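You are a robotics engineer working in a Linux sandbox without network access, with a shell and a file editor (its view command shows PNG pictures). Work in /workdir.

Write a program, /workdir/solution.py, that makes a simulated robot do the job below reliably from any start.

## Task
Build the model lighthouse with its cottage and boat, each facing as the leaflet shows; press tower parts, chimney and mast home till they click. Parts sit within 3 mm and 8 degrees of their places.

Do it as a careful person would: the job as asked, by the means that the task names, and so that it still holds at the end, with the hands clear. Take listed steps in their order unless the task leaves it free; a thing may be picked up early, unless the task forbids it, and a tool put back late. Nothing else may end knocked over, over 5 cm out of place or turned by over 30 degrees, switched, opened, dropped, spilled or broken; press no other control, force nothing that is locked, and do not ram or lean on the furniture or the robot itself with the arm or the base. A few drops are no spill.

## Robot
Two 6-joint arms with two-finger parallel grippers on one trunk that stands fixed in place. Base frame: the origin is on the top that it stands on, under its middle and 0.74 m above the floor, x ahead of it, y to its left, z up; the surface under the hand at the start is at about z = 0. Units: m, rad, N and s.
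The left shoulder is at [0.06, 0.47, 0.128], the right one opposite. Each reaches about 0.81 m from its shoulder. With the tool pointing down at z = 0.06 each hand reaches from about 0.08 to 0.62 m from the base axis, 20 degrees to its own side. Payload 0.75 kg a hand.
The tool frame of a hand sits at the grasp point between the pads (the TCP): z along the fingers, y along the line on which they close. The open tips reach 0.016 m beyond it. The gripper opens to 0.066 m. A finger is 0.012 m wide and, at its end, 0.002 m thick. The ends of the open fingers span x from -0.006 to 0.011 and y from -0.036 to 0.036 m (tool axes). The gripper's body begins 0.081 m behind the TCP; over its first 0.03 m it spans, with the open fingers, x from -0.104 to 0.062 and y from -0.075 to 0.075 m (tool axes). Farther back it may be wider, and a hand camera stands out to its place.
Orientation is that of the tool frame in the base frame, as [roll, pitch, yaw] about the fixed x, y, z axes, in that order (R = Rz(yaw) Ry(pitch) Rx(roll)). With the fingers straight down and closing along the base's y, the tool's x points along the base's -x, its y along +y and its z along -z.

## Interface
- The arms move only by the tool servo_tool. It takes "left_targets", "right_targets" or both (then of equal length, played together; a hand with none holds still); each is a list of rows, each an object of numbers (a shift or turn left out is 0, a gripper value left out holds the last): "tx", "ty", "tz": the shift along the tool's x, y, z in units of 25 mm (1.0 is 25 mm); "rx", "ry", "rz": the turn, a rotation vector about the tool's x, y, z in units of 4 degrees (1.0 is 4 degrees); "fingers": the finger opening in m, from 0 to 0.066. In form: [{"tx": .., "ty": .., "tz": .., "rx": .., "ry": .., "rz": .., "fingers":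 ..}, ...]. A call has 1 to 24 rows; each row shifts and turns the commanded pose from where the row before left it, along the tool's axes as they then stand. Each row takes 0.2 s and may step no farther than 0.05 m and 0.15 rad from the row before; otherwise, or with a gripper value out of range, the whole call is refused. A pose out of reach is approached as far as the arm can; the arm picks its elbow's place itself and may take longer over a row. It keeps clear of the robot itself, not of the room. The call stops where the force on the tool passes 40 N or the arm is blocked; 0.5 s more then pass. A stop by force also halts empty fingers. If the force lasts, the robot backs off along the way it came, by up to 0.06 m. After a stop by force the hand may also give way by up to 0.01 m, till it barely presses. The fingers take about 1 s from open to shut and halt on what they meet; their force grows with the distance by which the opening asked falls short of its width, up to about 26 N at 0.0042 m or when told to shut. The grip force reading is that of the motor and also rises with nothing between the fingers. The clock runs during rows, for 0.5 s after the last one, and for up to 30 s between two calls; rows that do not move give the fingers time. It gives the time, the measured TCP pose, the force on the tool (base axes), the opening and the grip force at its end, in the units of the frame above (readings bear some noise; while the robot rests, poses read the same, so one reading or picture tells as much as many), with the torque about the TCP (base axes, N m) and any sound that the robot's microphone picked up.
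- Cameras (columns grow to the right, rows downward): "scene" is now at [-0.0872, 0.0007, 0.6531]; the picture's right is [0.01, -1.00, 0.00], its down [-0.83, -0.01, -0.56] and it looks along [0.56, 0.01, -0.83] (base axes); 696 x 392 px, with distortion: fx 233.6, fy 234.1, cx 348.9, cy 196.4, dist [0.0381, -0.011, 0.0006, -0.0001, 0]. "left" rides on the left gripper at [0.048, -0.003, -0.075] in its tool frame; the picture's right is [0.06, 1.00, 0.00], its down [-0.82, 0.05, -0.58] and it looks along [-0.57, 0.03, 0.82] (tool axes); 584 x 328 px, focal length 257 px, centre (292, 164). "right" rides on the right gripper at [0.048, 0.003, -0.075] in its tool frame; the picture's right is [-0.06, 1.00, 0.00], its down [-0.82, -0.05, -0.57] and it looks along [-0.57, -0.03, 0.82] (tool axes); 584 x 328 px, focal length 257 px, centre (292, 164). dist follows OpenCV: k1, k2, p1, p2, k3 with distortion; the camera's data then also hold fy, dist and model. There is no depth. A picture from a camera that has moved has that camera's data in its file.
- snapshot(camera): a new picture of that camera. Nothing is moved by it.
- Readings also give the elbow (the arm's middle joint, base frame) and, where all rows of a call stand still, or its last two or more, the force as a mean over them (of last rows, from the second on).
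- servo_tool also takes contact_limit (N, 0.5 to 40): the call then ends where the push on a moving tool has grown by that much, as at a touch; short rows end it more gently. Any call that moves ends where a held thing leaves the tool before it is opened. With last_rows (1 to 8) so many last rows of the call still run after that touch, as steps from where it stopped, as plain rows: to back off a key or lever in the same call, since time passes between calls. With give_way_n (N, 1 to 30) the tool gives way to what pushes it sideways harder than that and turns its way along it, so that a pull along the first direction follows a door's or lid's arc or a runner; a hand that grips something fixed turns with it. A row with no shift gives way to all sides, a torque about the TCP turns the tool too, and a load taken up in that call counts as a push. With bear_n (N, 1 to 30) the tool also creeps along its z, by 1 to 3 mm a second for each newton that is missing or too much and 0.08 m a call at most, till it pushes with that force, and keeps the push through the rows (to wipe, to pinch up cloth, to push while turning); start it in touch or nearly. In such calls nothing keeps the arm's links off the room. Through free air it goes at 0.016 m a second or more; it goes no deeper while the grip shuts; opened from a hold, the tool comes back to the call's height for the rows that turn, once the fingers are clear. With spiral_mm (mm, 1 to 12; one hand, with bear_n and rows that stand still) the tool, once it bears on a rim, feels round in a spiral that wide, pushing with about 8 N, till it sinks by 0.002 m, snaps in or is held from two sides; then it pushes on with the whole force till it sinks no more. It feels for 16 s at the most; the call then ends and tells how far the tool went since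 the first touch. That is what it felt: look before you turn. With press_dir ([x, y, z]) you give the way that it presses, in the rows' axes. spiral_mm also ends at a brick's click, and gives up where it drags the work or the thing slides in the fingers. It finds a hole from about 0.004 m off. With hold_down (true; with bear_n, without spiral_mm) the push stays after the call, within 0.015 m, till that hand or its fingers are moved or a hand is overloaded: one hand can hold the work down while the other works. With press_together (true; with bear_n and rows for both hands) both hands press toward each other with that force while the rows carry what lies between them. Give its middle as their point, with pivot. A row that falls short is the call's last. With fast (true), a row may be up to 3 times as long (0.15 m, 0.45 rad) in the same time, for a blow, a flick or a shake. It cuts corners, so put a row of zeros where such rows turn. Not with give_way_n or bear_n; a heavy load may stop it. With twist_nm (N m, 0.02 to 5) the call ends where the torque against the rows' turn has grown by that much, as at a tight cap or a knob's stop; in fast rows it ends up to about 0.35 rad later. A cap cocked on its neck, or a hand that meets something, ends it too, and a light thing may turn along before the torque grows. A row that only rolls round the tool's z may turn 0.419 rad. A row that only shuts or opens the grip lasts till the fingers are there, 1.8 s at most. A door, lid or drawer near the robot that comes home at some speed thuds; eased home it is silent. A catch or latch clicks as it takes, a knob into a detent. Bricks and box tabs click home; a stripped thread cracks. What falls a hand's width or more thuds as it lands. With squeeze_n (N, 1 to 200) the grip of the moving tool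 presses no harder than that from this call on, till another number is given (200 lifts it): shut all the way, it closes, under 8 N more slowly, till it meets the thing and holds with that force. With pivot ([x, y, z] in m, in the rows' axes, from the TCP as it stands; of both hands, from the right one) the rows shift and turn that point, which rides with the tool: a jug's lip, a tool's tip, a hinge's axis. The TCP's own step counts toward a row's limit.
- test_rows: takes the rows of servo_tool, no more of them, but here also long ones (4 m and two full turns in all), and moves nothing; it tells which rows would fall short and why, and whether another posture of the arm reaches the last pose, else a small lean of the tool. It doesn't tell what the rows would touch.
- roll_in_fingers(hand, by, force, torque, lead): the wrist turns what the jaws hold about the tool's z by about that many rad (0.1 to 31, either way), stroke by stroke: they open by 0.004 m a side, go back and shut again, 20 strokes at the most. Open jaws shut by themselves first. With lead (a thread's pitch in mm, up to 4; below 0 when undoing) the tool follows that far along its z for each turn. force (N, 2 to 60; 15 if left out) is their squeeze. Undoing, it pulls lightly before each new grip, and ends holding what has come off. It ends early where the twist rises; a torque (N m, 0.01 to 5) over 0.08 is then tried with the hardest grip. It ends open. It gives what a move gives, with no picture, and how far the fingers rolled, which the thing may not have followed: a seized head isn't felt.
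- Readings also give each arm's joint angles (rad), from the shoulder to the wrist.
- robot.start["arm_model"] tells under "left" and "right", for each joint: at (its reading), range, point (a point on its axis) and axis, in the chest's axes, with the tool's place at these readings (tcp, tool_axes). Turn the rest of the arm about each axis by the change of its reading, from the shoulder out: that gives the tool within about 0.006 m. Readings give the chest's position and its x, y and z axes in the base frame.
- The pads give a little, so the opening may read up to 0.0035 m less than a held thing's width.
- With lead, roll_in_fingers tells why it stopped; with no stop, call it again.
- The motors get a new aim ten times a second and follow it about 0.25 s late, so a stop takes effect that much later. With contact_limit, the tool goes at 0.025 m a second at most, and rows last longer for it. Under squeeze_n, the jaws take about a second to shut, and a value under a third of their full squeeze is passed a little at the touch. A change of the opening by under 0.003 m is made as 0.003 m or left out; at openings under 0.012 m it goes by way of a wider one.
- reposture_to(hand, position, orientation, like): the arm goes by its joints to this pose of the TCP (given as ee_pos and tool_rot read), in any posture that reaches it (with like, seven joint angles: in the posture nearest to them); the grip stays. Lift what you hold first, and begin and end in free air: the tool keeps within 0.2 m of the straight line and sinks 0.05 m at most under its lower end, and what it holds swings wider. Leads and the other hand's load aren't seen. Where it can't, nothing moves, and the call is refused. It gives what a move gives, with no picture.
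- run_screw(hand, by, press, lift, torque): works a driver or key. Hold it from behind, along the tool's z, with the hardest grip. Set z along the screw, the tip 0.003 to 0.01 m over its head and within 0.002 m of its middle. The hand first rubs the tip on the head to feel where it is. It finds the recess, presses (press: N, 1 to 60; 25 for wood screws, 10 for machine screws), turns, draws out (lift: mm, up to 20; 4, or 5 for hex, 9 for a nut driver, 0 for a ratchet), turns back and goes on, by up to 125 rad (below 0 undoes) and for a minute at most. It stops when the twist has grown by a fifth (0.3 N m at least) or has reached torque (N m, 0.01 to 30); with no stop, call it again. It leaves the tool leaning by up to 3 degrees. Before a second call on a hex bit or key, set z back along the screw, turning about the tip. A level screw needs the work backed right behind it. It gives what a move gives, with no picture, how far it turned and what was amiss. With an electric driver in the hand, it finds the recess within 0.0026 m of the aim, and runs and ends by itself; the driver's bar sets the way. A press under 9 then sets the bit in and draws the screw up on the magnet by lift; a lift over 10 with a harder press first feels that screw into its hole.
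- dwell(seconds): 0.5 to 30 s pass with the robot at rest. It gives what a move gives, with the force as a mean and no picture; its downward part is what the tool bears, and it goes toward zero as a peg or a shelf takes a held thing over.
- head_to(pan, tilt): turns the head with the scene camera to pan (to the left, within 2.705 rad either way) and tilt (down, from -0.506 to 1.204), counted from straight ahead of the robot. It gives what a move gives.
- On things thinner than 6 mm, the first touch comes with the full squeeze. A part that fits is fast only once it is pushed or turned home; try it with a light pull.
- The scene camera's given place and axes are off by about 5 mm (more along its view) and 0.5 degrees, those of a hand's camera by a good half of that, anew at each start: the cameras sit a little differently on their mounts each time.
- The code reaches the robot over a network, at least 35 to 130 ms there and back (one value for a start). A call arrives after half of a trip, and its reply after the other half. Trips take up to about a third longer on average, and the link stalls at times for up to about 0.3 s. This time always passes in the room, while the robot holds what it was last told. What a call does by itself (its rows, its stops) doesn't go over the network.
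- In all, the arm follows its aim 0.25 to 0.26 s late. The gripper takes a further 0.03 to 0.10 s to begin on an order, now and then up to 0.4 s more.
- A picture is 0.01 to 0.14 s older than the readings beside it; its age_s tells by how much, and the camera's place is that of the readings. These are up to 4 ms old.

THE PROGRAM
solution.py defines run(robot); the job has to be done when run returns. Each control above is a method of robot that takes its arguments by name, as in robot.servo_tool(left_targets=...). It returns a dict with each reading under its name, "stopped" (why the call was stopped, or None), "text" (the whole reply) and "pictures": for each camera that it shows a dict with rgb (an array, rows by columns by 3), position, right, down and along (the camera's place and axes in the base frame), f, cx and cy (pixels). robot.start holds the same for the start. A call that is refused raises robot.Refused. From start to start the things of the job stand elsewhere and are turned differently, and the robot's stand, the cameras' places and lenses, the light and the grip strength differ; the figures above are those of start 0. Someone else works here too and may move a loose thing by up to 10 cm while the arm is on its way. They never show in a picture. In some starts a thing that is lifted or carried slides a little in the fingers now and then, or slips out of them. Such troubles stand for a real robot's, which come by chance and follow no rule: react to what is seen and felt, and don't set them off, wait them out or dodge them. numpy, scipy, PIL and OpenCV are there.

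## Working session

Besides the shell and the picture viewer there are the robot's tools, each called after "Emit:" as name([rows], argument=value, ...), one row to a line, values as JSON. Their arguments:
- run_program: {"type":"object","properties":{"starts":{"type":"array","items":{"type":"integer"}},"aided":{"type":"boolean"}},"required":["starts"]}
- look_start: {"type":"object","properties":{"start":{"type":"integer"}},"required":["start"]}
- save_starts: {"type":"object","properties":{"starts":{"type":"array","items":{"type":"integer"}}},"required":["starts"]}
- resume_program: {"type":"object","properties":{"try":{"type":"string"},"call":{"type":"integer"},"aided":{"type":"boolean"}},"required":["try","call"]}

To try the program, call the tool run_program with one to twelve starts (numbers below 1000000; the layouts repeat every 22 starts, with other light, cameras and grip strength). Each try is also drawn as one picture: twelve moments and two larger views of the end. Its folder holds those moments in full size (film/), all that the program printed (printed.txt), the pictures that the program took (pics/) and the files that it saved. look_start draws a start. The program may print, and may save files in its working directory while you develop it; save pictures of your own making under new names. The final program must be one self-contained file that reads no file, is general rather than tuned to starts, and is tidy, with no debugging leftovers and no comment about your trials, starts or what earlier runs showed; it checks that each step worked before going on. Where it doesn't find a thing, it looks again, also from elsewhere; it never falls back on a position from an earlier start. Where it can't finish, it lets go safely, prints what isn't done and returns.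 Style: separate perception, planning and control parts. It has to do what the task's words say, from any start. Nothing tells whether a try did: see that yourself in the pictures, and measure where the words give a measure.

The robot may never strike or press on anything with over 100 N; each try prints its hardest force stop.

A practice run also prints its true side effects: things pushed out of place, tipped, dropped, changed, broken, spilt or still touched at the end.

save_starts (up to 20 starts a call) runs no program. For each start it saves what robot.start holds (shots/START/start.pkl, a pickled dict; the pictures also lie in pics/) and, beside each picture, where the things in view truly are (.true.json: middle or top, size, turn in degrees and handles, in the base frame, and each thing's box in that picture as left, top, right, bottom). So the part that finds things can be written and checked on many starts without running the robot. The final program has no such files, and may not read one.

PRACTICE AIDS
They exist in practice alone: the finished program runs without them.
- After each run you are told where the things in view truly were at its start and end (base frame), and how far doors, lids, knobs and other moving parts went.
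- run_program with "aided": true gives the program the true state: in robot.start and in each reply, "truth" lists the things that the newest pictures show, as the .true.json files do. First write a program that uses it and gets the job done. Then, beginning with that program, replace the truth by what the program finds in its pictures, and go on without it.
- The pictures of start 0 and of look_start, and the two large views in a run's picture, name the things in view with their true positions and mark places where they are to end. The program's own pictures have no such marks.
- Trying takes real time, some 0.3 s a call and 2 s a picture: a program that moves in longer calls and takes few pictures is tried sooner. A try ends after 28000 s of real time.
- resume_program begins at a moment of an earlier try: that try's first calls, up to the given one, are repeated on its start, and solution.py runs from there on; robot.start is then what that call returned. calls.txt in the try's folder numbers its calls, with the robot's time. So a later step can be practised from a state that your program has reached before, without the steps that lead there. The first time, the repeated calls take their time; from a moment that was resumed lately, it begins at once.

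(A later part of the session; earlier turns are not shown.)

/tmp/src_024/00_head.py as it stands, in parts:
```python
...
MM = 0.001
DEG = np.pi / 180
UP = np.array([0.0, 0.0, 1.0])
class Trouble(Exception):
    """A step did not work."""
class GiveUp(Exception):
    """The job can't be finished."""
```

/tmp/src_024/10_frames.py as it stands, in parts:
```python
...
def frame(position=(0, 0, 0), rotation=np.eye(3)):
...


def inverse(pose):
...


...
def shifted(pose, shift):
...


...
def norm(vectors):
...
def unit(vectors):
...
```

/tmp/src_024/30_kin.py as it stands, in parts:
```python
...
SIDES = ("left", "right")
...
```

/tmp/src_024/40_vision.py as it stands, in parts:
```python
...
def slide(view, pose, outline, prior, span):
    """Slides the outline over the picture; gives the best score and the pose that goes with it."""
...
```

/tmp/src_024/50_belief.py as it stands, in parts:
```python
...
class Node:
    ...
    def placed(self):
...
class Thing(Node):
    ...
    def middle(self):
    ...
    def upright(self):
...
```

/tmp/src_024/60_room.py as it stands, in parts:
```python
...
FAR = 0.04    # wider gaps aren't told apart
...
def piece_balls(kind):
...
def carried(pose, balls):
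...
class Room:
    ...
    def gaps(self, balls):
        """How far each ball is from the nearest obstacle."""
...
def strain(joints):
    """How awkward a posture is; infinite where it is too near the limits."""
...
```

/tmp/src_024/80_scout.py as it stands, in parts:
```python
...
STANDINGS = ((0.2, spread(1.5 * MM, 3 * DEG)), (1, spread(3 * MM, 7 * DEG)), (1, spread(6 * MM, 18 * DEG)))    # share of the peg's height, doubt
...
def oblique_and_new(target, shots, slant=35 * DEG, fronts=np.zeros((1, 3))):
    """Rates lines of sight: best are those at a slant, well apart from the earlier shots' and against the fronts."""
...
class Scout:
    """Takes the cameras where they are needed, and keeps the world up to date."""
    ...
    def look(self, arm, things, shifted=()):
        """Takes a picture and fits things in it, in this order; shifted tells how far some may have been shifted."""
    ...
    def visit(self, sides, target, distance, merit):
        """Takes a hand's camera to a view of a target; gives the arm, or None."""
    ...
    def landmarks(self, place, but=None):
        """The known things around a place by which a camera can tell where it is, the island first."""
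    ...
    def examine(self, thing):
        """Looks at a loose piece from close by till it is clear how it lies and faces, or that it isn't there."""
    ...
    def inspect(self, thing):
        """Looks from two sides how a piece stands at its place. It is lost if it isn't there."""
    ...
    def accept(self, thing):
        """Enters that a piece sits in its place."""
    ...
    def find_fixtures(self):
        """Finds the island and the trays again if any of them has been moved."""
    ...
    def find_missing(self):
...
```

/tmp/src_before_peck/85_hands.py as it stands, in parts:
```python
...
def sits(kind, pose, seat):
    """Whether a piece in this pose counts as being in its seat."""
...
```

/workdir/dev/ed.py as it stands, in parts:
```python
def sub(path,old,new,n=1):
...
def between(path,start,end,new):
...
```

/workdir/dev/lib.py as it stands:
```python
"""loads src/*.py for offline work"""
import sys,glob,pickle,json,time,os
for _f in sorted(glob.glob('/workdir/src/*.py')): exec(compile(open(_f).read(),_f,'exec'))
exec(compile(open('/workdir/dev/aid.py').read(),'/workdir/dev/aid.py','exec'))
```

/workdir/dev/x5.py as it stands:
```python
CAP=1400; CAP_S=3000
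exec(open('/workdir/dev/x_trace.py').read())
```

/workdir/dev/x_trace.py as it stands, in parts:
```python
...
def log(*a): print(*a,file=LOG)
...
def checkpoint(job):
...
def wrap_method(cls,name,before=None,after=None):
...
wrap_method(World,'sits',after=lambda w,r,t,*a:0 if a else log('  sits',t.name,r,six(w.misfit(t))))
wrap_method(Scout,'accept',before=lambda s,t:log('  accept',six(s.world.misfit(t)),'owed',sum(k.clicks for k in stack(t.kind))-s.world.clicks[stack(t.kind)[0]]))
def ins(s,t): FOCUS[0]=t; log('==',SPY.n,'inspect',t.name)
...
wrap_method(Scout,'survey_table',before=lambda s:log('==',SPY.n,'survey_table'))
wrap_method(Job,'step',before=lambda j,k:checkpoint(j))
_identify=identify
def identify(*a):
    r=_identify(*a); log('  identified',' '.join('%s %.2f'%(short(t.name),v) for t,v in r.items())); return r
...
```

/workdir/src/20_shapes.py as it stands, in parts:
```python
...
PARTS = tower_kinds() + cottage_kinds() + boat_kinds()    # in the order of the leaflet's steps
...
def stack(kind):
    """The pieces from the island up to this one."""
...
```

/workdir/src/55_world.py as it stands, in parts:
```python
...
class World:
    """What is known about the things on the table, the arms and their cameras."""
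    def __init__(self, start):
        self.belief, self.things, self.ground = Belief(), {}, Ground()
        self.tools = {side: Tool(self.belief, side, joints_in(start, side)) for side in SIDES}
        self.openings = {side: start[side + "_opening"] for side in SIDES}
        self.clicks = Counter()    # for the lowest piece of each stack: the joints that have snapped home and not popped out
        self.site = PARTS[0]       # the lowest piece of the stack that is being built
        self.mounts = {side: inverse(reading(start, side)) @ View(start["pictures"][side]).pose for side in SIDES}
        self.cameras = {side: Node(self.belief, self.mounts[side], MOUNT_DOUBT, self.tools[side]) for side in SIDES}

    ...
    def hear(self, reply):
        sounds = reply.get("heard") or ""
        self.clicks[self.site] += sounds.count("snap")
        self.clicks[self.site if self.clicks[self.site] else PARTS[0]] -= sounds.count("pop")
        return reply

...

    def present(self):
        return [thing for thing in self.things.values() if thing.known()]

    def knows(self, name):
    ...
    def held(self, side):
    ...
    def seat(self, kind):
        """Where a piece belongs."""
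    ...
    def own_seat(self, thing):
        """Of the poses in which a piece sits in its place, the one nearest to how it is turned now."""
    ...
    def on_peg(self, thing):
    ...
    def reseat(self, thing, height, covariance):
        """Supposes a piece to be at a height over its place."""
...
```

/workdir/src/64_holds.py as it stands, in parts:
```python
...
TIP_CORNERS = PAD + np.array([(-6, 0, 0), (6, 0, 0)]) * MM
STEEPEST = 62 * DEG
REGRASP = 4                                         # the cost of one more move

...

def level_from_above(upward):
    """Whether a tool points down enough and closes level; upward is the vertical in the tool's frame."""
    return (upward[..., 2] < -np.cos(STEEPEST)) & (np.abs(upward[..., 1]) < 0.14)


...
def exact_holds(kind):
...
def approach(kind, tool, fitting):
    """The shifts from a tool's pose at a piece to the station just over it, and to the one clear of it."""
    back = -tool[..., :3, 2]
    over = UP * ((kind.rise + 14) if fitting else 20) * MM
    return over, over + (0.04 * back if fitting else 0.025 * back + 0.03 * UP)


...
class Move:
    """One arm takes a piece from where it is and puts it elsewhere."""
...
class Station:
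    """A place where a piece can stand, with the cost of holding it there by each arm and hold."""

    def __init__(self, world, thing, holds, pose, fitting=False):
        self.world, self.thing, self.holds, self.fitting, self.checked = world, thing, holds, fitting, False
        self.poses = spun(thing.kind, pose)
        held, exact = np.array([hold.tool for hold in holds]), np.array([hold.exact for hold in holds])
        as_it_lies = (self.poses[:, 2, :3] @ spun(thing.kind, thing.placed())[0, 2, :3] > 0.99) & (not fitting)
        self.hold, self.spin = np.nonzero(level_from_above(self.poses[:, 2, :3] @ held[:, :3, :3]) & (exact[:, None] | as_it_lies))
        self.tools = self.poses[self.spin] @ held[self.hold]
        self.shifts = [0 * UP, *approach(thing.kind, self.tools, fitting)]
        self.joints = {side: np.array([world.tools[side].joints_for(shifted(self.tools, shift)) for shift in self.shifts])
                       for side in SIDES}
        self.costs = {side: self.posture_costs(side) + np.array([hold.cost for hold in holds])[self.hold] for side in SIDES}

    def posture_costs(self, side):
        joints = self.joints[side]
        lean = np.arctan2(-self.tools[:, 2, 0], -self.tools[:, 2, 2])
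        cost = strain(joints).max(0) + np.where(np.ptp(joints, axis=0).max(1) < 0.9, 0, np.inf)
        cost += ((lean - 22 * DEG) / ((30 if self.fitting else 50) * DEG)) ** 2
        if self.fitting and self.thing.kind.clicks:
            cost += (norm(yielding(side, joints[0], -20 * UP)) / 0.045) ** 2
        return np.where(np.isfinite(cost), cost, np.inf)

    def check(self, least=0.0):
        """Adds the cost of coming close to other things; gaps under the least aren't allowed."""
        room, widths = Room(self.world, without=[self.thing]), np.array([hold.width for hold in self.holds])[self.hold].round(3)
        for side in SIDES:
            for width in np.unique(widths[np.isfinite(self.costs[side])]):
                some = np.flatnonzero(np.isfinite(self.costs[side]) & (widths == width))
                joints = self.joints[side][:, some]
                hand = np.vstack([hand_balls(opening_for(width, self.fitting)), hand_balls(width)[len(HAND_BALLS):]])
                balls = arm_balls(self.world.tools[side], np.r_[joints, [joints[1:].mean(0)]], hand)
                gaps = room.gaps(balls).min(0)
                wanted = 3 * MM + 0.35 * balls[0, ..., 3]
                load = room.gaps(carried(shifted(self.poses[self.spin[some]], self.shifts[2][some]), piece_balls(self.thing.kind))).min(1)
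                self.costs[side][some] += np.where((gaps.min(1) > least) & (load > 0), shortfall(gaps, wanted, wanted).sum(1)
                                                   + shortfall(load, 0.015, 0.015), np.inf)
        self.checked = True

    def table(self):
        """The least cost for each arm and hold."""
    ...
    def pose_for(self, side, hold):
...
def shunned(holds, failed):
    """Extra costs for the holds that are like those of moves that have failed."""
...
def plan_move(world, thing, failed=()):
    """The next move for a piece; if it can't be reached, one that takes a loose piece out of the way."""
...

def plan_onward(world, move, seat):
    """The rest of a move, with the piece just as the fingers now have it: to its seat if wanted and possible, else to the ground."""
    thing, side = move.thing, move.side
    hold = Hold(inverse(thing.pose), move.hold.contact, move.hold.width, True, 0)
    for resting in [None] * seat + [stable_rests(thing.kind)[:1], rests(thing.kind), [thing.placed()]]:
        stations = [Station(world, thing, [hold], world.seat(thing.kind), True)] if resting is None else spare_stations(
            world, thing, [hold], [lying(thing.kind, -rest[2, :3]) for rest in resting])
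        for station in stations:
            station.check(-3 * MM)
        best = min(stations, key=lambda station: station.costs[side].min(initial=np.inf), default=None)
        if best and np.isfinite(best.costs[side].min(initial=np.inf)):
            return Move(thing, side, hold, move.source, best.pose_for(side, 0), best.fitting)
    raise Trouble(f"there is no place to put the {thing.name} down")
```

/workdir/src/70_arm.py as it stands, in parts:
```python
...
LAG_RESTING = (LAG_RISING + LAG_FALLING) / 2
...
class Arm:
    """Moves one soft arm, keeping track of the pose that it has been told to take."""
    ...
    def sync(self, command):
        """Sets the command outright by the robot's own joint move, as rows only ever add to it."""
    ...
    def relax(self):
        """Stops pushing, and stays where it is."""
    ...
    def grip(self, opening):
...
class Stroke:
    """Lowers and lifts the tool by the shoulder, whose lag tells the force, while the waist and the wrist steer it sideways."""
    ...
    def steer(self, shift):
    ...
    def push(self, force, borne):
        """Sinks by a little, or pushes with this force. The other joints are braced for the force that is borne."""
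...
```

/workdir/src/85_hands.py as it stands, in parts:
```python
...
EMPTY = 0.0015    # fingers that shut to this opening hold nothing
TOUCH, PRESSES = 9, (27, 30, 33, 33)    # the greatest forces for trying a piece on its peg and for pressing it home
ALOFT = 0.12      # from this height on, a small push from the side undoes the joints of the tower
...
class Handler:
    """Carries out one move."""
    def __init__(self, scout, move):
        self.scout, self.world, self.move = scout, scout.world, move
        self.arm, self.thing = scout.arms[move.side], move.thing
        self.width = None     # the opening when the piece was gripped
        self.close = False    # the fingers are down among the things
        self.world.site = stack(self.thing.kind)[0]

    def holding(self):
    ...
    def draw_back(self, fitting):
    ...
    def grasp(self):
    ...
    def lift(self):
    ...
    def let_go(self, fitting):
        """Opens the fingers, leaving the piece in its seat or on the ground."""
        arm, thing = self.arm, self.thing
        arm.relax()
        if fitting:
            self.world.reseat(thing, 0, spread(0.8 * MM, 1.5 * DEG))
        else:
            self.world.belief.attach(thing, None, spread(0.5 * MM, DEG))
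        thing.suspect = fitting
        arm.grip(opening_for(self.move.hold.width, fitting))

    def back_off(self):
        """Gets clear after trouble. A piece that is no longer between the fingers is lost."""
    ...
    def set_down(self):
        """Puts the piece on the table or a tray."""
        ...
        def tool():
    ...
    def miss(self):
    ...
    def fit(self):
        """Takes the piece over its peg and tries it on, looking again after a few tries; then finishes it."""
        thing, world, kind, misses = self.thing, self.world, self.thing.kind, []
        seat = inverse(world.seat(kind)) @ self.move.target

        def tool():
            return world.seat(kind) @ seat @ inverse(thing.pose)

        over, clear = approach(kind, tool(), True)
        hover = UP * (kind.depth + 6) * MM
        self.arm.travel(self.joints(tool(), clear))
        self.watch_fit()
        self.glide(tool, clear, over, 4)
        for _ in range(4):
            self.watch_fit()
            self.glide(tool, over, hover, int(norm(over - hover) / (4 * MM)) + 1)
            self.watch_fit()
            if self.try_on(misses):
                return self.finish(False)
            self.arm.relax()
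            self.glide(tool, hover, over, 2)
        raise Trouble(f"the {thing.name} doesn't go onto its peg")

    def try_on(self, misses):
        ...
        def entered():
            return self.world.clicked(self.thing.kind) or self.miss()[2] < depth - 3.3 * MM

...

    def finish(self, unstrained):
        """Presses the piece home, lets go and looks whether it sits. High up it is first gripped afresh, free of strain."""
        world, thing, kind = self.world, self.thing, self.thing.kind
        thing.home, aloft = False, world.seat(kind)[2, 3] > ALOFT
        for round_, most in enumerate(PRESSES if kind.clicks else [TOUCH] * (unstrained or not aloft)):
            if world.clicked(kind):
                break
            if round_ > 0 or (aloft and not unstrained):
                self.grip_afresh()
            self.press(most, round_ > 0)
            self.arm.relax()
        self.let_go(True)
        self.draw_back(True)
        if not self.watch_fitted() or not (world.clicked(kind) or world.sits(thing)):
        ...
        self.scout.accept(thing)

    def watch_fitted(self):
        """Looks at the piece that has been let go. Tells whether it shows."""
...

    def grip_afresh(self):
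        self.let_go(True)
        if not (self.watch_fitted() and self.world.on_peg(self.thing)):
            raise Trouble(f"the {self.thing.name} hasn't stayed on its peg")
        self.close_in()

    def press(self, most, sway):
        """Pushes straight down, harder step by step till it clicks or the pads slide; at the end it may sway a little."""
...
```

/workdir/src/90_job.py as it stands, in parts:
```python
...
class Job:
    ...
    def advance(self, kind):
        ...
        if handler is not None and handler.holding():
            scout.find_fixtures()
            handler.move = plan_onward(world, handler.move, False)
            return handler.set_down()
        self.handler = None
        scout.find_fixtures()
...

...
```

Emit:
resume_program(try="024_start2", call=461, aided=true)

```text
start 2: the program ran to its end; ended at 755 s after 100 calls; force stops 0; side effects: none; picture: runs/028_start2/film.png
truly, at the start (base frame, m): model island middle [0.509, -0.05, 0.02], turned 85.0 degrees; model beacon middle [0.625, -0.354, 0.02], turned 88.0 degrees; model cottage middle [0.507, 0.146, 0.022], turned 139.0 degrees; cottage roof middle [0.424, 0.234, 0.023], turned -95.0 degrees; model fishing boat middle [0.593, 0.303, 0.018], turned -155.0 degrees; wheelhouse middle [0.471, 0.326, 0.014], turned -14.0 degrees; tower foot middle [0.434, -0.274, 0.028], turned 73.0 degrees; wide red tower ring middle [0.522, -0.433, 0.026], turned 88.0 degrees; wide white tower ring middle [0.624, -0.277, 0.026], turned 88.0 degrees; narrow red tower ring middle [0.521, -0.348, 0.026], turned 88.0 degrees; narrow white tower ring middle [0.622, -0.432, 0.026], turned 88.0 degrees; tower gallery middle [0.422, -0.429, 0.015], turned 88.0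 degrees; lantern glass middle [0.425, -0.349, 0.023], turned 88.0 degrees; lantern dome middle [0.529, -0.268, 0.024], turned 88.0 degrees; model chimney middle [0.588, 0.12, 0.011], turned -142.0 degrees; model mast middle [0.64, 0.16, 0.036], turned 90.0 degrees
truly, at the end (base frame, m): model island middle [0.508, -0.05, 0.02], turned 85.0 degrees; model cottage middle [0.507, 0.146, 0.022], turned 139.0 degrees; cottage roof middle [0.424, 0.234, 0.023], turned -95.0 degrees; model fishing boat middle [0.593, 0.303, 0.018], turned -155.0 degrees; wheelhouse middle [0.471, 0.326, 0.014], turned -14.0 degrees; tower foot middle [0.485, -0.114, 0.054], turned 87.0 degrees; wide red tower ring middle [0.485, -0.114, 0.09], turned 124.0 degrees; wide white tower ring middle [0.485, -0.114, 0.124], turned 114.0 degrees; narrow red tower ring middle [0.485, -0.114, 0.158], turned 123.0 degrees; narrow white tower ring middle [0.485, -0.114, 0.193], turned 131.0 degrees; tower gallery middle [0.485, -0.114, 0.216], turned -178.0 degrees; lantern glass middle [0.425, -0.349, 0.023], turned 88.0 degrees; model mast middle [0.64, 0.16, 0.036], turned 90.0 degrees; first lighthouse tray middle [0.525, -0.353, 0.007], turned 88.0 degrees; lighthouse leaflet middle [0.233, 0.036, 0.133], turned 100.0 degrees; second lighthouse tray middle [0.54, 0.23, 0.007], turned 90.0 degrees
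wide red ring right cost 8.8 n 19 lean -65 [0.53 0.41 1.93 1.9  0.55 0.82]
wide white ring right cost 4.9 n 31 lean -80 [0.59 0.38 2.06 2.53 0.71 0.35]
calls 561 real 123
```

```bash
cd /workdir && u() { awk '{k=$0; sub(/^[^|]*\|/,"",k); if(k!=p) print; p=k}'; }; grep -E "^==|!!|clicks|lifted|TROUB" runs/028_start2/log.txt; python3 dev/t33.py 028_start2 479 630 | grep -v creep | cut -c1-120
```

```text
== 461 pick gallery right exact w54 lean 30 at [ 0.487 -0.116  0.228] q [ 0.72  0.32  1.24 -0.03  1.02 -0.08]
  !! 485  pop
  !! 486  pop
== 492 pick wide red ring right exact w50 lean -65 at [ 0.487 -0.119  0.086] q [0.53 0.41 1.93 1.9  0.55 0.82]
  !! 516  snap
  clicks after wide red ring 5
== 529 pick wide white ring right exact w46 lean -80 at [ 0.487 -0.118  0.12 ] q [0.59 0.38 2.06 2.53 0.71 0.35]
  !! 553  snap
  clicks after wide white ring 6
481 grip    L -33 0 0 -5 | f wrr wwr nrr nwr g 
482 shove   [0.3 -0.1 0.1] L -19 -1 -2 -1 | f wrr wwr nrr nwr g 
483 shove   [0.4 -0.3 0.1] L -19 -1 0 2 | f wrr wwr nrr nwr g 
484 shove   [0.3 -0.4 0.1] L -17 -5 0 11 | f wrr wwr nrr nwr g 
485 shove   [-0.4 -0.7 0.1] L -18 -6 -1 13 | f wrr wwr/1 nrr/1 nwr/1 g/1 pop
486 cmd     [-1.3 -1.9 1.2] L -16 -5 0 -6 | f wrr wwr+1/1 nrr+1/1 nwr+1/1 g+1/1 pop
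487 grip    L -16 -4 3 -5 | f wrr wwr+1 nrr+2 nwr+2 g+2 
492 serv | f wrr wwr+1 nrr+2 nwr+2 g+2 
493 grip    L -35 -7 1 1 | f wrr wwr+1 nrr+2 nwr+2 g+2 
494 serv | f wrr wwr+1 nrr+2 nwr+2 g+2 
495 serv | f wrr wwr+1 nrr+2 nwr+2 g+2 
496 travel  L -4 -15 6 4 | f wrr wwr+1 nrr+2 nwr+2 g+2 
497 snap | f wrr wwr+1 nrr+2 nwr+2 g+2 
500 snap | f wrr wwr+1 nrr+2 nwr+2 g+2 
504 snap | f wrr wwr+1 nrr+2 nwr+2 g+2 
509 snap | f wrr wwr+1 nrr+2 nwr+2 g+2 
513 grip    L -8 -3 -3 5 | f wrr wwr+1 nrr+1 nwr+2 g+2 
514 press3  [-0.2 -0.3 -0.2] L 1 -2 -13 -4 | f wrr wwr+1 nrr+2 nwr+2 g+2 
515 press6  [-0.2 -0.4 -0.2] L 6 0 -18 -7 | f wrr wwr+1 nrr+1 nwr+2 g+2 
516 press9  [-0.2 -0.4 -0.2] L 11 7 -10 -7 | f wrr wwr+1 nrr+2 nwr+2 g+2 snap
517 press12 [-0.0 0.0 -0.2] L 14 11 -19 -12 | f wrr wwr+1 nrr+2 nwr+2 g+2 
518 press15 [-0.0 -0.0 -0.2] L 19 14 -27 -13 | f wrr wwr+1 nrr+2 nwr+2 g+2 
519 press18 [-0.0 -0.0 -0.3] L 24 17 -35 -15 | f wrr wwr+1 nrr+2 nwr+2 g+2 
520 press21 [-0.0 -0.1 -0.4] L 29 21 -40 -15 | f wrr wwr+1 nrr+2 nwr+2 g+2 
521 press24 [-0.0 -0.2 -0.5] L 32 25 -42 -19 | f wrr wwr+1 nrr+2 nwr+2 g+2 
522 cmd     [-0.3 -0.1 -0.0] L -18 -5 6 0 | f wrr wwr+2 nrr+2 nwr+2 g+2 
523 cmd     [-0.3 -0.1 -0.0] L -19 -5 0 0 | f wrr wwr+1 nrr+2 nwr+2 g+2 
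524 grip    L -19 -6 -3 2 | f wrr wwr+2 nrr+2 nwr+2 g+2 
529 serv | f wrr wwr+2 nrr+2 nwr+2 g+2 
530 grip    L -30 4 10 2 | f wrr wwr+2 nrr+2 nwr+2 g+2 
531 serv | f wrr wwr+2 nrr+2 nwr+2 g+2 
532 travel  L -3 -11 10 4 | f wrr wwr+2 nrr+2 nwr+2 g+2 
533 snap | f wrr wwr+2 nrr+2 nwr+2 g+2 
536 snap | f wrr wwr+2 nrr+2 nwr+2 g+2 
540 snap | f wrr wwr+2 nrr+2 nwr+2 g+2 
545 snap | f wrr wwr+2 nrr+2 nwr+2 g+2 
548 grip    L -6 -1 -4 1 | f wrr wwr+2 nrr+2 nwr+2 g+2 
549 press3  [0.2 -0.1 0.0] L 1 -1 -10 -4 | f wrr wwr+1 nrr+1 nwr+2 g+2 
550 press6  [0.1 -0.2 -0.0] L 6 3 3 -9 | f wrr wwr+1 nrr+1 nwr+2 g+2 
551 press9  [0.5 -0.2 -0.1] L 9 7 -5 -15 | f wrr wwr+1 nrr+1 nwr+1 g+2 
552 press12 [0.7 -0.1 -0.2] L 14 10 -15 -20 | f wrr wwr+1 nrr+1 nwr+1 g+1 
553 press15 [0.2 -0.2 -1.3] L 19 13 -15 -21 | f wrr wwr nrr nwr g snap
554 cmd     [-0.1 0.1 -1.0] L -17 -5 1 4 | f wrr wwr nrr nwr g+1 
555 cmd     [-0.1 0.1 -1.0] L -19 -5 0 0 | f wrr wwr nrr nwr g+1 
556 grip    L -19 -6 0 -1 | f wrr wwr nrr nwr+1 g+1 
561 serv | f wrr wwr nrr nwr+1 g+1 
```

View /workdir/runs/028_start2/film.png

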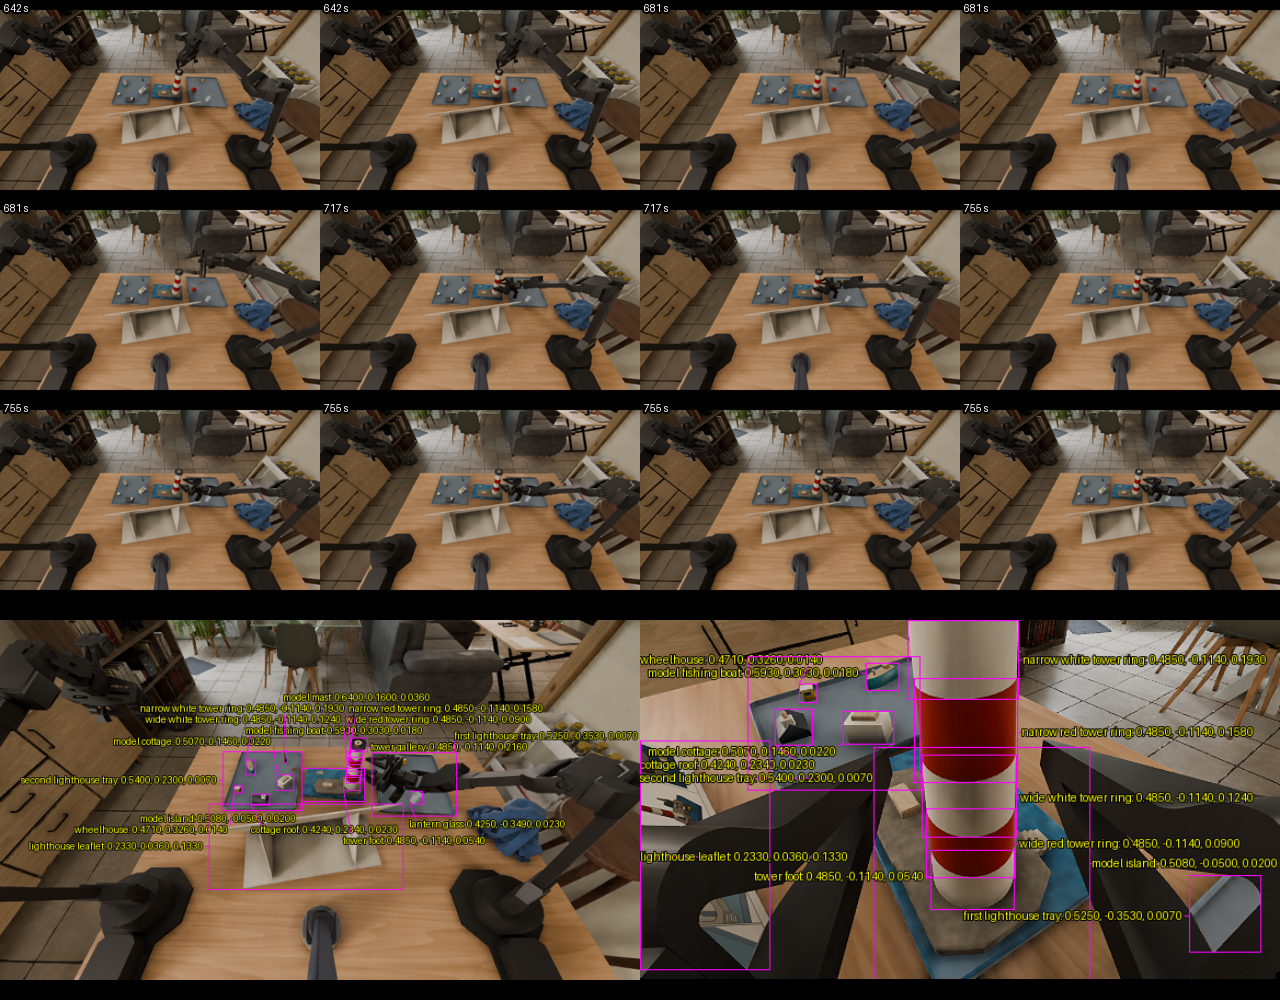

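```bash
cd /workdir && cat src/80_scout.py; sed -n '/^class Thing/,/^class Tool/p' src/50_belief.py
```

```text
# ======================================================================================
# Control: looking around
# ======================================================================================

HEAD_POSES = ((0, 0.9), (0.3, 0.75), (-0.3, 0.75), (0, 1.15), (0, 0.55))    # pan and tilt
SEARCH_PLACES = ((0.62, 0.25), (0.65, 0.05), (0.42, 0.3), (0.38, 0.05), (0.42, -0.3), (0.62, -0.3), (0.65, -0.1),
                 (0.5, 0.5), (0.25, 0.2), (0.25, -0.2), (0.5, -0.5))
STANDINGS = ((0.2, spread(1.5 * MM, 3 * DEG)), (1, spread(3 * MM, 7 * DEG)), (1, spread(6 * MM, 18 * DEG)))    # share of the peg's height, doubt
FACING_EVIDENCE = 150    # in pixels times log odds
PARKED = np.array([0.0, -0.25, 1.55, 0, 1.3, 0])


def oblique_and_new(target, shots, slant=35 * DEG, fronts=np.zeros((1, 3))):
    """Rates lines of sight: best are those at a slant, well apart from the earlier shots' and against the fronts."""
    earlier = np.reshape([shot.sight(target) for shot in shots], (-1, 3))

    def merit(sights):
        apart = np.arccos(np.clip(sights @ earlier.T, -1, 1)).min(1, initial=1.2)
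        return 3 * apart - ((np.arccos(-sights[:, 2]) - slant) / (18 * DEG)) ** 2 + 9 * np.maximum(-sights @ fronts.T, 0).mean(1)
    return merit


class Scout:
    """Takes the cameras where they are needed, and keeps the world up to date."""

    def __init__(self, robot, world, arms):
        self.robot, self.world, self.arms = robot, world, arms
        self.blanks = {kind: [] for kind in PARTS}    # places where a close look didn't find a part

    def park(self, side):
        if np.abs(self.arms[side].tool.joints - PARKED).max() > 0.15:
            self.arms[side].travel(PARKED)

    def call(self, side):
        """Gives an arm the table to itself."""
        if not self.world.held(OTHER[side]):
            self.park(OTHER[side])
        return self.arms[side]

    def overview(self, pan, tilt):
        self.world.hear(self.robot.head_to(pan=pan, tilt=tilt))
        return View(self.world.hear(self.robot.snapshot(camera="scene"))["pictures"]["scene"])

    def spot(self, view, kind, names, allowed):
        """Looks for large things of one kind in a picture of the whole table."""
        world = self.world
        for guess in [] if all(map(world.knows, names)) else guess_places(world, [view], kind, [np.eye(4)], allowed, len(names) + 1):
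            wanted = [name for name in names if not world.knows(name)]
            if wanted and guess.score > 0.38 and not any(clashes(guess, thing) for thing in world.present()):
                world.put(wanted[0], kind, guess.pose, resting_doubt(kind, guess.pose, 10 * MM, 1.5 * DEG))
        return all(map(world.knows, names))

    def survey_table(self):
        """Finds the leaflet's stand, gets the arms out of the picture, and finds the island, the trays and any clutter."""
        world = self.world
        for pose in HEAD_POSES:
            if world.knows("leaflet") or self.spot(self.overview(*pose), KINDS["leaflet"], ["leaflet"], lambda places: places[:, 0] < 0.45):
                break
        for side in SIDES:
            self.park(side)
        for pose in HEAD_POSES:
            view = self.overview(*pose)
            if self.spot(view, KINDS["island"], ["island"], in_workspace):
                complete = self.spot(view, KINDS["tray"], ["first tray", "second tray"], lambda places: world.ground.firm(places, 0.05))
                world.ground.survey(view, world.present(), world.things["island"].middle())
                if complete:
                    return
        if not world.knows("island"):
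            raise Trouble("the island isn't to be seen")

    def look(self, arm, things, shifted=()):
        """Takes a picture and fits things in it, in this order; shifted tells how far some may have been shifted."""
        shot = arm.shoot()
        for thing in dict.fromkeys(things):
            self.world.sight(shot, thing, dict(shifted).get(thing))
        return shot

    def visit(self, sides, target, distance, merit):
        """Takes a hand's camera to a view of a target; gives the arm, or None."""
        plan = plan_view(self.world, [side for side in sides if not self.world.held(side)], target, distance, merit)
        if plan is None:
            return None
        arm = self.call(plan[0])
        if self.world.openings[arm.side] < WIDE_OPEN - 0.004:
            arm.grip(WIDE_OPEN)
        with suppress(Trouble):
            arm.travel(plan[1])
            return arm
        return None

    def survey_kit(self):
        """Looks at the island and the trays with both hands, which also shows where the hands truly are."""
        world, shots = self.world, []
        for side in SIDES:
            fixtures = [thing for thing in world.present() if thing.kind.name in ("island", "tray")]
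            for thing in fixtures:
                if thing.kind.name == "island" or thing.placed()[1, 3] * SHOULDER[side][1] > 0:
                    target, earlier = thing.placed()[:3, 3], []
                    for _ in range(2):
                        arm = self.visit([side], target, 0.16 + 0.85 * thing.kind.mesh.radius, oblique_and_new(target, earlier))
                        if arm is not None:
                            earlier.append(self.look(arm, [thing] + [other for other in fixtures if other is not thing]))
                    shots += earlier
        return shots

    def landmarks(self, place, but=None):
        """The known things around a place by which a camera can tell where it is, the island first."""
        things = [thing for thing in self.world.near(place, 0.13) if thing is not but and thing.kind.name != "leaflet"]
        return [self.world.things["island"]] + things[:7]

    def audit(self, shot):
        """Marks the loose things that a shot should show, but doesn't, as lost. Gives those that matter."""
        gone = [thing for thing in shot.absent if thing.parent is None]
        for thing in gone:
            thing.lost = True
        return [thing for thing in gone if thing.kind.on or thing.kind.large]

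    def possible(self, kind, places):
        """Whether a part is worth looking for at these places."""
        blanks = np.reshape(self.blanks[kind], (-1, 1, 3))
        reach = np.min([norm((places - SHOULDER[side])[:, :2]) for side in SIDES], 0)
        return self.world.ground.firm(places, 0) & (reach > 0.22) & (norm((places - blanks)[..., :2]) > 0.02).all(0)

    def take_stock(self):
        """Finds all parts; those that aren't clear from afar get a closer look."""
        world = self.world
        for thing, score in identify(world, world.views(self.survey_kit()), first_rests, self.possible, (0.55, 0.4)).items():
            if score < 0.55:
                self.examine(thing)
        self.search(first_rests)
        for thing in world.present():
            if thing.kind.stand and thing.upright():
                place = thing.placed()[:3, 3] * (1, 1, 0)
                world.put(thing.kind.stand, KINDS[thing.kind.stand], frame(place + UP * world.floor(place[None])), spread(MM, DEG), thing)

    def examine(self, thing):
        """Looks at a loose piece from close by till it is clear how it lies and faces, or that it isn't there."""
        world, kind, shots, fronts, place = self.world, thing.kind, [], np.zeros((1, 3)), thing.middle()
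        for _ in range(5):
            arm = self.visit(SIDES, place, 0.15, oblique_and_new(place, shots, 40 * DEG, fronts))
            if arm is None:
                break
            shots.append(self.look(arm, self.landmarks(place, thing)))
            if len(shots) <= 2:
                score = recognise(world, world.views(shots), thing, place)
                if thing.lost or (len(shots) == 1 and (score < 0.6 or not thing.upright())):
                    continue
            elif thing.lost:
                break
            clear = True
            if kind.facings > 1 and thing.upright():
                poses, scores = facings(world, world.views(shots), thing)
                likely = poses[scores > -FACING_EVIDENCE]
                thing.pose, fronts = poses[scores.argmax()], -likely[:, :3, 1]
                clear = (likely[:, :3, 0] @ thing.pose[:3, 0]).min() > np.cos(12 * DEG)
            if (world.sight(shots[-1], thing) or 0) > GOOD_FIT and clear:
                break
        thing.examined = not thing.lost
        if thing.lost:
            self.blanks[kind].append(place)

    def inspect(self, thing):
        """Looks from two sides how a piece stands at its place. It is lost if it isn't there."""
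        world, shots, place = self.world, [], self.world.own_seat(thing)[:3, 3]
        thing.lost, thing.suspect, thing.home = True, False, False
        for _ in range(2):
            arm = self.visit(SIDES, place, 0.17, oblique_and_new(place, shots, 60 * DEG))
            if arm is None:
                break
            shots.append(self.look(arm, self.landmarks(place)))
            for height, doubt in STANDINGS if thing.lost else ():
                world.reseat(thing, height * thing.kind.depth * MM, doubt)
                thing.lost = (world.sight(shots[-1], thing) or 0) < GOOD_FIT
                if not thing.lost:
                    break
            else:
                world.sight(shots[-1], thing) if thing.known() else None
        thing.examined = not thing.lost

    def accept(self, thing):
        """Enters that a piece sits in its place."""
        world, support = self.world, self.world.things[thing.kind.on]
        play = (0.15 * DEG, 0.15 * DEG, 1.5 * DEG) if thing.kind.clicks else (0.3 * DEG, 0.3 * DEG, 3 * DEG)
        world.belief.measure(thing, support, world.own_seat(thing), np.linalg.inv(spread(0.3 * MM, play)))
        thing.home, thing.suspect = True, False

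    def search(self, resting):
        """Looks for the missing parts: around the places where they were last seen, and then all over the table."""
        world, shots, lasts, visits = self.world, [], {}, Counter()
        places = [np.array([x, y, 0]) for x, y in SEARCH_PLACES]
        while places:
            missing = [kind for kind in PARTS if not world.knows(kind.name)]
            if not missing:
                return
            for kind in missing:
                if kind.name in world.things and not self.blanks[kind]:
                    lasts.setdefault(kind, world.things[kind.name].middle() * (1, 1, 0))
            kind = min(missing, key=lambda kind: visits[kind] + 3 * (kind not in lasts))
            places.sort(key=lambda place: norm(place - lasts.get(kind, place)))
            target = lasts[kind] if kind in lasts and visits[kind] < 3 else places.pop(0)
            visits[kind] += 1
            arm = self.visit(SIDES, target, 0.26, oblique_and_new(target, shots[-2:], 25 * DEG))
            if arm is not None:
                shots.append(self.look(arm, self.landmarks(target)))
                self.audit(shots[-1])
                self.find_fixtures()
                thresholds = (0.5, 0.2) if len(shots) > 1 else (0.6,)
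                for thing in identify(world, world.views(shots[-2:]), resting, self.possible, thresholds):
                    self.examine(thing)

    def find_fixtures(self):
        """Finds the island and the trays again if any of them has been moved."""
        moved = [thing for thing in self.world.things.values() if thing.lost and thing.kind.large]
        if moved:
            self.survey_table()
        for thing in moved:
            target, shots = thing.middle(), []
            for _ in range(2 * thing.known()):
                arm = self.visit(SIDES, target, 0.3, oblique_and_new(target, shots))
                if arm is not None:
                    shots.append(self.look(arm, [thing] + self.landmarks(target)))
            if not thing.known():
                del self.world.things[thing.name]

    def find_missing(self):
        self.find_fixtures()
        for _ in range(2):
            self.blanks = {kind: [] for kind in PARTS}
            self.search(rests)
        for kind in PARTS:
            if not self.world.knows(kind.name):
                raise GiveUp(f"the {kind.name} isn't to be found")
class Thing(Node):
    def __init__(self, belief, name, kind, pose, covariance):
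        super().__init__(belief, pose, covariance)
        self.name, self.kind = name, kind
        self.lost = False        # it isn't where it was
        self.examined = False    # how it lies and faces has been seen from close by
        self.suspect = False     # it was left at its place, but not as it should be
        self.home = False        # it has been seen to sit in its place

    def known(self):
        return not self.lost and (not isinstance(self.parent, Thing) or self.parent.known())

    def middle(self):
        return apply(self.placed(), self.kind.mesh.middle)

    def upright(self):
        return self.placed()[2, 2] > 0.97


class Tool(Node):
```

```bash
cd /workdir && cp -r src /tmp/src_028 && PYTHONPATH=dev python3 - <<'E'
from ed import *
# world
sub('55','''        self.clicks = Counter()    # for the lowest piece of each stack: the joints that have snapped home and not popped out
        self.site = PARTS[0]       # the lowest piece of the stack that is being built
''','''        self.clicks = 0        # the joints that have snapped home and not popped out
        self.popped = False    # a joint has popped out since all were last shut
''')
between('55','        self.clicks[self.site] += sounds.count("snap")','    def present(self):','''        self.clicks += sounds.count("snap") - sounds.count("pop")
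        self.popped |= "pop" in sounds
        return reply

    def fitted(self):
        return [self.things[kind.name] for kind in PARTS if self.knows(kind.name) and self.things[kind.name].home]

    def undone(self, *more):
        """How many joints of the fitted pieces, and of any more, have yet to click."""
        return sum(thing.kind.clicks for thing in {*more, *self.fitted()}) - self.clicks

    def clicked(self, thing):
        return thing.kind.clicks and self.undone(thing) <= 0

''')
# holds
sub('64','''STEEPEST = 62 * DEG
''','''CARRYING_LEAN, PRESSING_LEAN = 62 * DEG, 92 * DEG   # so far the fingers may lean from straight down
''')
sub('64','''def level_from_above(upward):
    """Whether a tool points down enough and closes level; upward is the vertical in the tool's frame."""
    return (upward[..., 2] < -np.cos(STEEPEST))''','''def level_from_above(upward, lean=CARRYING_LEAN):
    """Whether a tool points down enough and closes level; upward is the vertical in the tool's frame."""
    return (upward[..., 2] < -np.cos(lean))''')
sub('64','''    over = UP * ((kind.rise + 14) if fitting else 20) * MM
    return over, over + (0.04 * back if fitting else 0.025 * back + 0.03 * UP)
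''','''    sideways = back[..., 2:] < np.cos(CARRYING_LEAN + 0.5 * DEG)
    over = np.where(sideways, 0.03 * back, UP * ((kind.rise + 14) if fitting else 20) * MM)
    return over, over + np.where(sideways | fitting, 0.04 * back, 0.025 * back + 0.03 * UP)
''')
sub('64','''    """A place where a piece can stand, with the cost of holding it there by each arm and hold."""

    def __init__(self, world, thing, holds, pose, fitting=False):
        self.world, self.thing, self.holds, self.fitting, self.checked = world, thing, holds, fitting, False
''','''    """A place where a piece is picked up or put down, fitted or only pressed, with the cost for each arm and hold."""

    def __init__(self, world, thing, holds, pose, fitting=False, pressing=False):
        self.world, self.thing, self.holds, self.checked = world, thing, holds, False
        self.fitting, self.pressing = fitting, pressing
''')
sub('64','''        self.hold, self.spin = np.nonzero(level_from_above(self.poses[:, 2, :3] @ held[:, :3, :3]) & (exact[:, None] | as_it_lies))
''','''        level = level_from_above(self.poses[:, 2, :3] @ held[:, :3, :3], PRESSING_LEAN if pressing else CARRYING_LEAN)
        self.hold, self.spin = np.nonzero(level & (exact[:, None] | as_it_lies))
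''')
sub('64','''        if self.fitting and self.thing.kind.clicks:''','''        if (self.fitting or self.pressing) and self.thing.kind.clicks:''')
sub('64','''                load = room.gaps(carried(shifted(self.poses[self.spin[some]], self.shifts[2][some]), piece_balls(self.thing.kind))).min(1)
''','''                lifted = carried(shifted(self.poses[self.spin[some]], self.shifts[2][some]), piece_balls(self.thing.kind))
                load = FAR if self.pressing else room.gaps(lifted).min(1)
''')
sub('64','''def plan_onward(world, move, seat):''','''def plan_press(world, thing, failed=()):
    """A grip on a piece that is on its peg; from the side if other pieces stand on it."""
    holds = exact_holds(thing.kind)
    station = Station(world, thing, holds, thing.placed(), pressing=True)
    station.check()
    costs = station.table() + shunned(holds, failed)
    if np.isinf(costs.min()):
        raise Trouble(f"no arm can get at the {thing.name} to press it")
    side, hold = divmod(costs.argmin(), len(holds))
    pose = station.pose_for(SIDES[side], hold)
    return Move(thing, SIDES[side], holds[hold], pose, pose, True)


def plan_onward(world, move, seat):''')
# hands
sub('85','''TOUCH, PRESSES = 9, (27, 30, 33, 33) ''','''TOUCH, PRESSES = 9, (27, 30, 33)     ''')
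sub('85','''        self.world.site = stack(self.thing.kind)[0]
''','')
sub('85','''        arm.relax()
        if self.holding():
            arm.grip(0)''','''        arm.relax()
        if self.holding() and (thing.home or self.world.clicked(thing) or self.world.on_peg(thing)):
            self.let_go(True)
        elif self.holding():
            arm.grip(0)''')
sub('85','''        seat = inverse(world.seat(kind)) @ self.move.target

''','''        seat, aloft = inverse(world.seat(kind)) @ self.move.target, world.seat(kind)[2, 3] > ALOFT
        world.clicks += min(world.undone(), 0)

''')
sub('85','''                return self.finish(False)
''','''                if aloft and kind.clicks and not world.clicked(thing):
                    self.grip_afresh()
                return self.finish(0 if aloft and not kind.clicks else PRESSES[0])
''')
sub('85','self.world.clicked(self.thing.kind) or self.miss()','self.world.clicked(self.thing) or self.miss()')
between('85','    def finish(self, unstrained):','    def watch_fitted(self):','''    def finish(self, most):
        """Presses the piece home with no more than a force, lets go and looks whether it sits."""
        world, thing = self.world, self.thing
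        if most:
            self.press(most if thing.kind.clicks else TOUCH)
            self.arm.relax()
        self.let_go(True)
        self.draw_back(True)
        shows = self.watch_fitted()
        if not (world.clicked(thing) or (shows and world.sits(thing))):
            raise Trouble(f"the {thing.name} doesn't sit in its place")
        self.scout.accept(thing)

''')
sub('85','''    def grip_afresh(self):
''','''    def grip_afresh(self):
        """Lets the piece settle on its peg and grips it again, free of strain."""
''')
s=open('src/85_hands.py').read(); s=s[:s.index('    def press(self, most, sway):')]+'''    def press(self, most):
        """Pushes straight down, harder step by step till it clicks or the pads slide."""
        stroke, start = Stroke(self.arm), self.miss()
        stroke.stay, last = self.arm.tool.joints + LAG_RESTING, start
        with suppress(Trouble):
            for force in range(3, most + 1, 3):
                for _ in range(4):
                    if self.world.clicked(self.thing) or self.arm.force() > 36:
                        return
                    stroke.push(force, force + 1)
                    now = self.miss()
                    sunk, aside, last = last[2] - now[2], (now - start) * (1, 1, 0), now
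                    if now[2] < -4.5 * MM or (force > 15 and now[2] < -1.5 * MM and sunk > 1.2 * MM):
                        return
                    stroke.steer(-sunk * UP - 0.7 * unit(aside) * max(norm(aside) - 0.3 * MM, 0))
                    if norm(aside) < 1.2 * MM and sunk < 1.5 * MM:
                        break
'''
open('src/85_hands.py','w').write(s)
open('src/90_job.py','w').write('''# ======================================================================================
# Control: the job
# ======================================================================================

MOST_STEPS = 14    # for one part


class Job:
    def __init__(self, robot):
        self.robot, self.world = robot, World(robot.start)
        self.arms = {side: Arm(robot, self.world, side) for side in SIDES}
        self.scout = Scout(robot, self.world, self.arms)
        self.handler, self.failed, self.steps = None, {kind: [] for kind in PARTS}, Counter()
        self.unheard = 0    # joints that wouldn't click, however they were pressed

    def pending(self):
        return [kind for kind in PARTS if kind not in [thing.kind for thing in self.world.fitted()]]

    def attempt(self, action, *arguments):
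        """Tells whether an action worked, and gets clear if it didn't."""
        try:
            action(*arguments)
            return True
        except (Trouble, self.robot.Refused, np.linalg.LinAlgError) as trouble:
            print(f"Trying again: {trouble}")
            if self.handler is not None:
                self.failed[self.handler.thing.kind].append(self.handler.move)
                with suppress(Trouble, self.robot.Refused):
                    self.handler.back_off()
            return False

    def prepare(self):
        for action in (self.brace, self.scout.survey_table, self.scout.take_stock):
            if not any(self.attempt(action) for _ in range(3)):
                raise GiveUp("the kit can't be made out")

    def brace(self):
        for arm in self.arms.values():
            arm.sync(arm.tool.joints + LAG_RESTING)

    def build(self):
        while self.pending():
            kind = self.pending()[0]
            self.step(kind)
            if kind not in self.pending():
                self.secure(self.world.things[kind.name])
            if not self.pending():
                self.attempt(self.scout.review)

    def step(self, kind):
        self.steps[kind] += 1
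        if self.steps[kind] > MOST_STEPS:
            raise GiveUp(f"the {kind.name} can't be got into its place")
        self.attempt(self.advance, kind)

    def advance(self, kind):
        """Takes a part one move toward its place."""
        world, scout, handler = self.world, self.scout, self.handler
        if handler is not None and handler.holding():
            scout.find_fixtures()
            handler.move = plan_onward(world, handler.move, False)
            return handler.set_down()
        self.handler = None
        scout.find_fixtures()
        if kind.name in world.things and world.things[kind.name].suspect:
            scout.inspect(world.things[kind.name])
        scout.find_missing()
        thing = world.things[kind.name]
        if thing.parent is not None and (world.sits(thing) or world.clicked(thing)):
            return scout.accept(thing)
        covered = any(other.parent is thing for other in world.present())
        if covered or (world.on_peg(thing) and self.steps[kind] % 3):
            return self.press_again(thing, PRESSES[0])
        if thing.parent is None and not thing.examined and (kind.facings > 1 or not thing.upright() or self.steps[kind] > 1):
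            scout.examine(thing)
            scout.find_missing()
        self.carry(thing)

    def carry(self, thing):
        handler = self.handler = Handler(self.scout, plan_move(self.world, thing, self.failed[thing.kind]))
        handler.grasp()
        handler.lift()
        if handler.move.final:
            handler.move = plan_onward(self.world, handler.move, True)
        handler.fit() if handler.move.final else handler.set_down()

    def press_again(self, thing, most):
        self.handler = None
        self.scout.find_fixtures()
        self.handler = Handler(self.scout, plan_press(self.world, thing, self.failed[thing.kind]))
        self.handler.grasp()
        self.handler.finish(most)

    def secure(self, latest):
        """Presses fitted pieces again as long as a joint is undone. A piece clicks only when it is pressed itself."""
        world = self.world
        fitted = sorted((thing for thing in world.fitted() if thing.kind.clicks),
                        key=lambda thing: (stack(thing.kind)[0] is not stack(latest.kind)[0], thing.kind is PARTS[0]))
        for most in PRESSES[1:]:
            for thing in fitted:
                if world.undone() > 0 and (thing is latest or world.popped):
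                    self.attempt(self.press_again, thing, most)
        self.unheard += max(world.undone(), 0)
        world.clicks, world.popped = world.clicks + max(world.undone(), 0), False

    def wind_up(self):
        """Puts down what is still held, takes the hands away and tells what isn't done."""
        handler = self.handler
        if handler is not None and handler.holding() and not any(self.attempt(self.put_away) for _ in range(2)):
            print(f"The {handler.thing.name} is still in the {handler.arm.side} hand.")
        self.handler = None
        for side in SIDES:
            if not self.world.held(side):
                self.attempt(self.scout.park, side)
        if self.unheard:
            print(f"Not done: {self.unheard} of the joints gave no click.")
        if self.pending():
            print("Not done: " + ", ".join(kind.name for kind in self.pending()) + ".")
        elif not self.unheard:
            print("The model is built.")

    def put_away(self):
        self.handler.move = plan_onward(self.world, self.handler.move, False)
        self.handler.set_down()


def run(robot):
    job = Job(robot)
    try:
        job.prepare()
        job.build()
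    except GiveUp as reason:
        print(f"Giving up: {reason}.")
    finally:
        job.wind_up()
''')
sub('90','''            scout.find_fixtures()
            handler.move = plan_onward(world, handler.move, False)
            return handler.set_down()
''','''            scout.find_fixtures()
            return self.put_away()
''')
# scout
sub('80','''        world, shots, place = self.world, [], self.world.own_seat(thing)[:3, 3]
        thing.lost, thing.suspect, thing.home = True, False, False
''','''        world, shots, place = self.world, [], self.world.own_seat(thing)[:3, 3]
        if world.clicked(thing):
            return world.reseat(thing, 0, STANDINGS[0][1])
        thing.lost, thing.suspect, thing.home = True, False, False
''')
sub('80','''    def search(self, resting):''','''    def review(self):
        """Looks again at the pieces that no click holds. Those that have left their places become suspect."""
        world = self.world
        for root in [kind for kind in PARTS if kind.on == "island" and not kind.clicks]:
            things = [thing for thing in world.fitted() if stack(thing.kind)[0] is root and not thing.kind.clicks]
            place = things[-1].middle()
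            arm = self.visit(SIDES, place, 0.19, oblique_and_new(place, [], 50 * DEG))
            if arm is not None:
                shot = self.look(arm, self.landmarks(place) + things, dict.fromkeys(things, STANDINGS[1][1]))
                for thing in things:
                    if thing in shot.absent or not world.sits(thing):
                        thing.home, thing.suspect = False, True

    def search(self, resting):''')
sub('dev/x_trace.py',"'owed',sum(k.clicks for k in stack(t.kind))-s.world.clicks[stack(t.kind)[0]])","'owed',s.world.undone(t))")
sub('dev/x_trace.py',"wrap_method(Job,'step',before=lambda j,k:checkpoint(j))","wrap_method(Job,'step',before=lambda j,k:checkpoint(j))\nwrap_method(Job,'press_again',before=lambda j,t,m:log('==',SPY.n,'press again',t.name,m))\nwrap_method(Scout,'review',before=lambda s:log('==',SPY.n,'review'))")
E
python3 dev/lint.py; cat dev/t16.py; cat dev/x5.py; grep -n "STEEPEST\|\.site" src/*.py
```

```text
unused wrap
unused heading
lines 2671 longest 146
from t17 import *
def chain(w,k,seat):
    th=w.things[k.name]; out=''
    for i in range(6):
        m=plan_move(w,th); out+='*'*(m.thing is not th)+(m.side[0].upper() if m.hold.exact else m.side[0])+"'"*(m.hold.exact and m.hold.cost>0)
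        if i==0: q=w.tools[m.side].joints_for(m.source@m.hold.tool); out='(%d e%.2f)'%(lean_of(m.source@m.hold.tool),q[2])*bool(q[2]<.7)+out
        if m.final: return out,m
        w.put(m.thing.name,m.thing.kind,m.target,spread(MM,DEG))
    raise Trouble
for n in map(int,sys.argv[1:]):
    w,T=setup(n); out=[]
    for k in PARTS:
        seat=seat_of(w,k)
        if k.name in T and (os.environ.get('ALL') or PARTS.index(k)>8):
            t=time.time()
            try:
                c,m=chain(w,k,seat); q=w.tools[m.side].joints_for(m.target@m.hold.tool)
                out.append('%s %s%d'%(k.name[:4]+k.name[-8:-5]*(' ' in k.name),c,round(lean_of(m.target@m.hold.tool)))+' e%.2f'%q[2]*bool(q[2]<.7)+' r%.1f'%q[3]*bool(abs(q[3])>1)+' %.0fs'%(time.time()-t)*(time.time()-t>9))
            except Trouble as e: out.append(k.name+' FAIL')
        w.belief.attach(w.put(k.name,k,seat,spread(MM,DEG)),w.things[k.on],spread(0,0))
    print(n,' | '.join(out),flush=True)
CAP=1400; CAP_S=3000
exec(open('/workdir/dev/x_trace.py').read())
```

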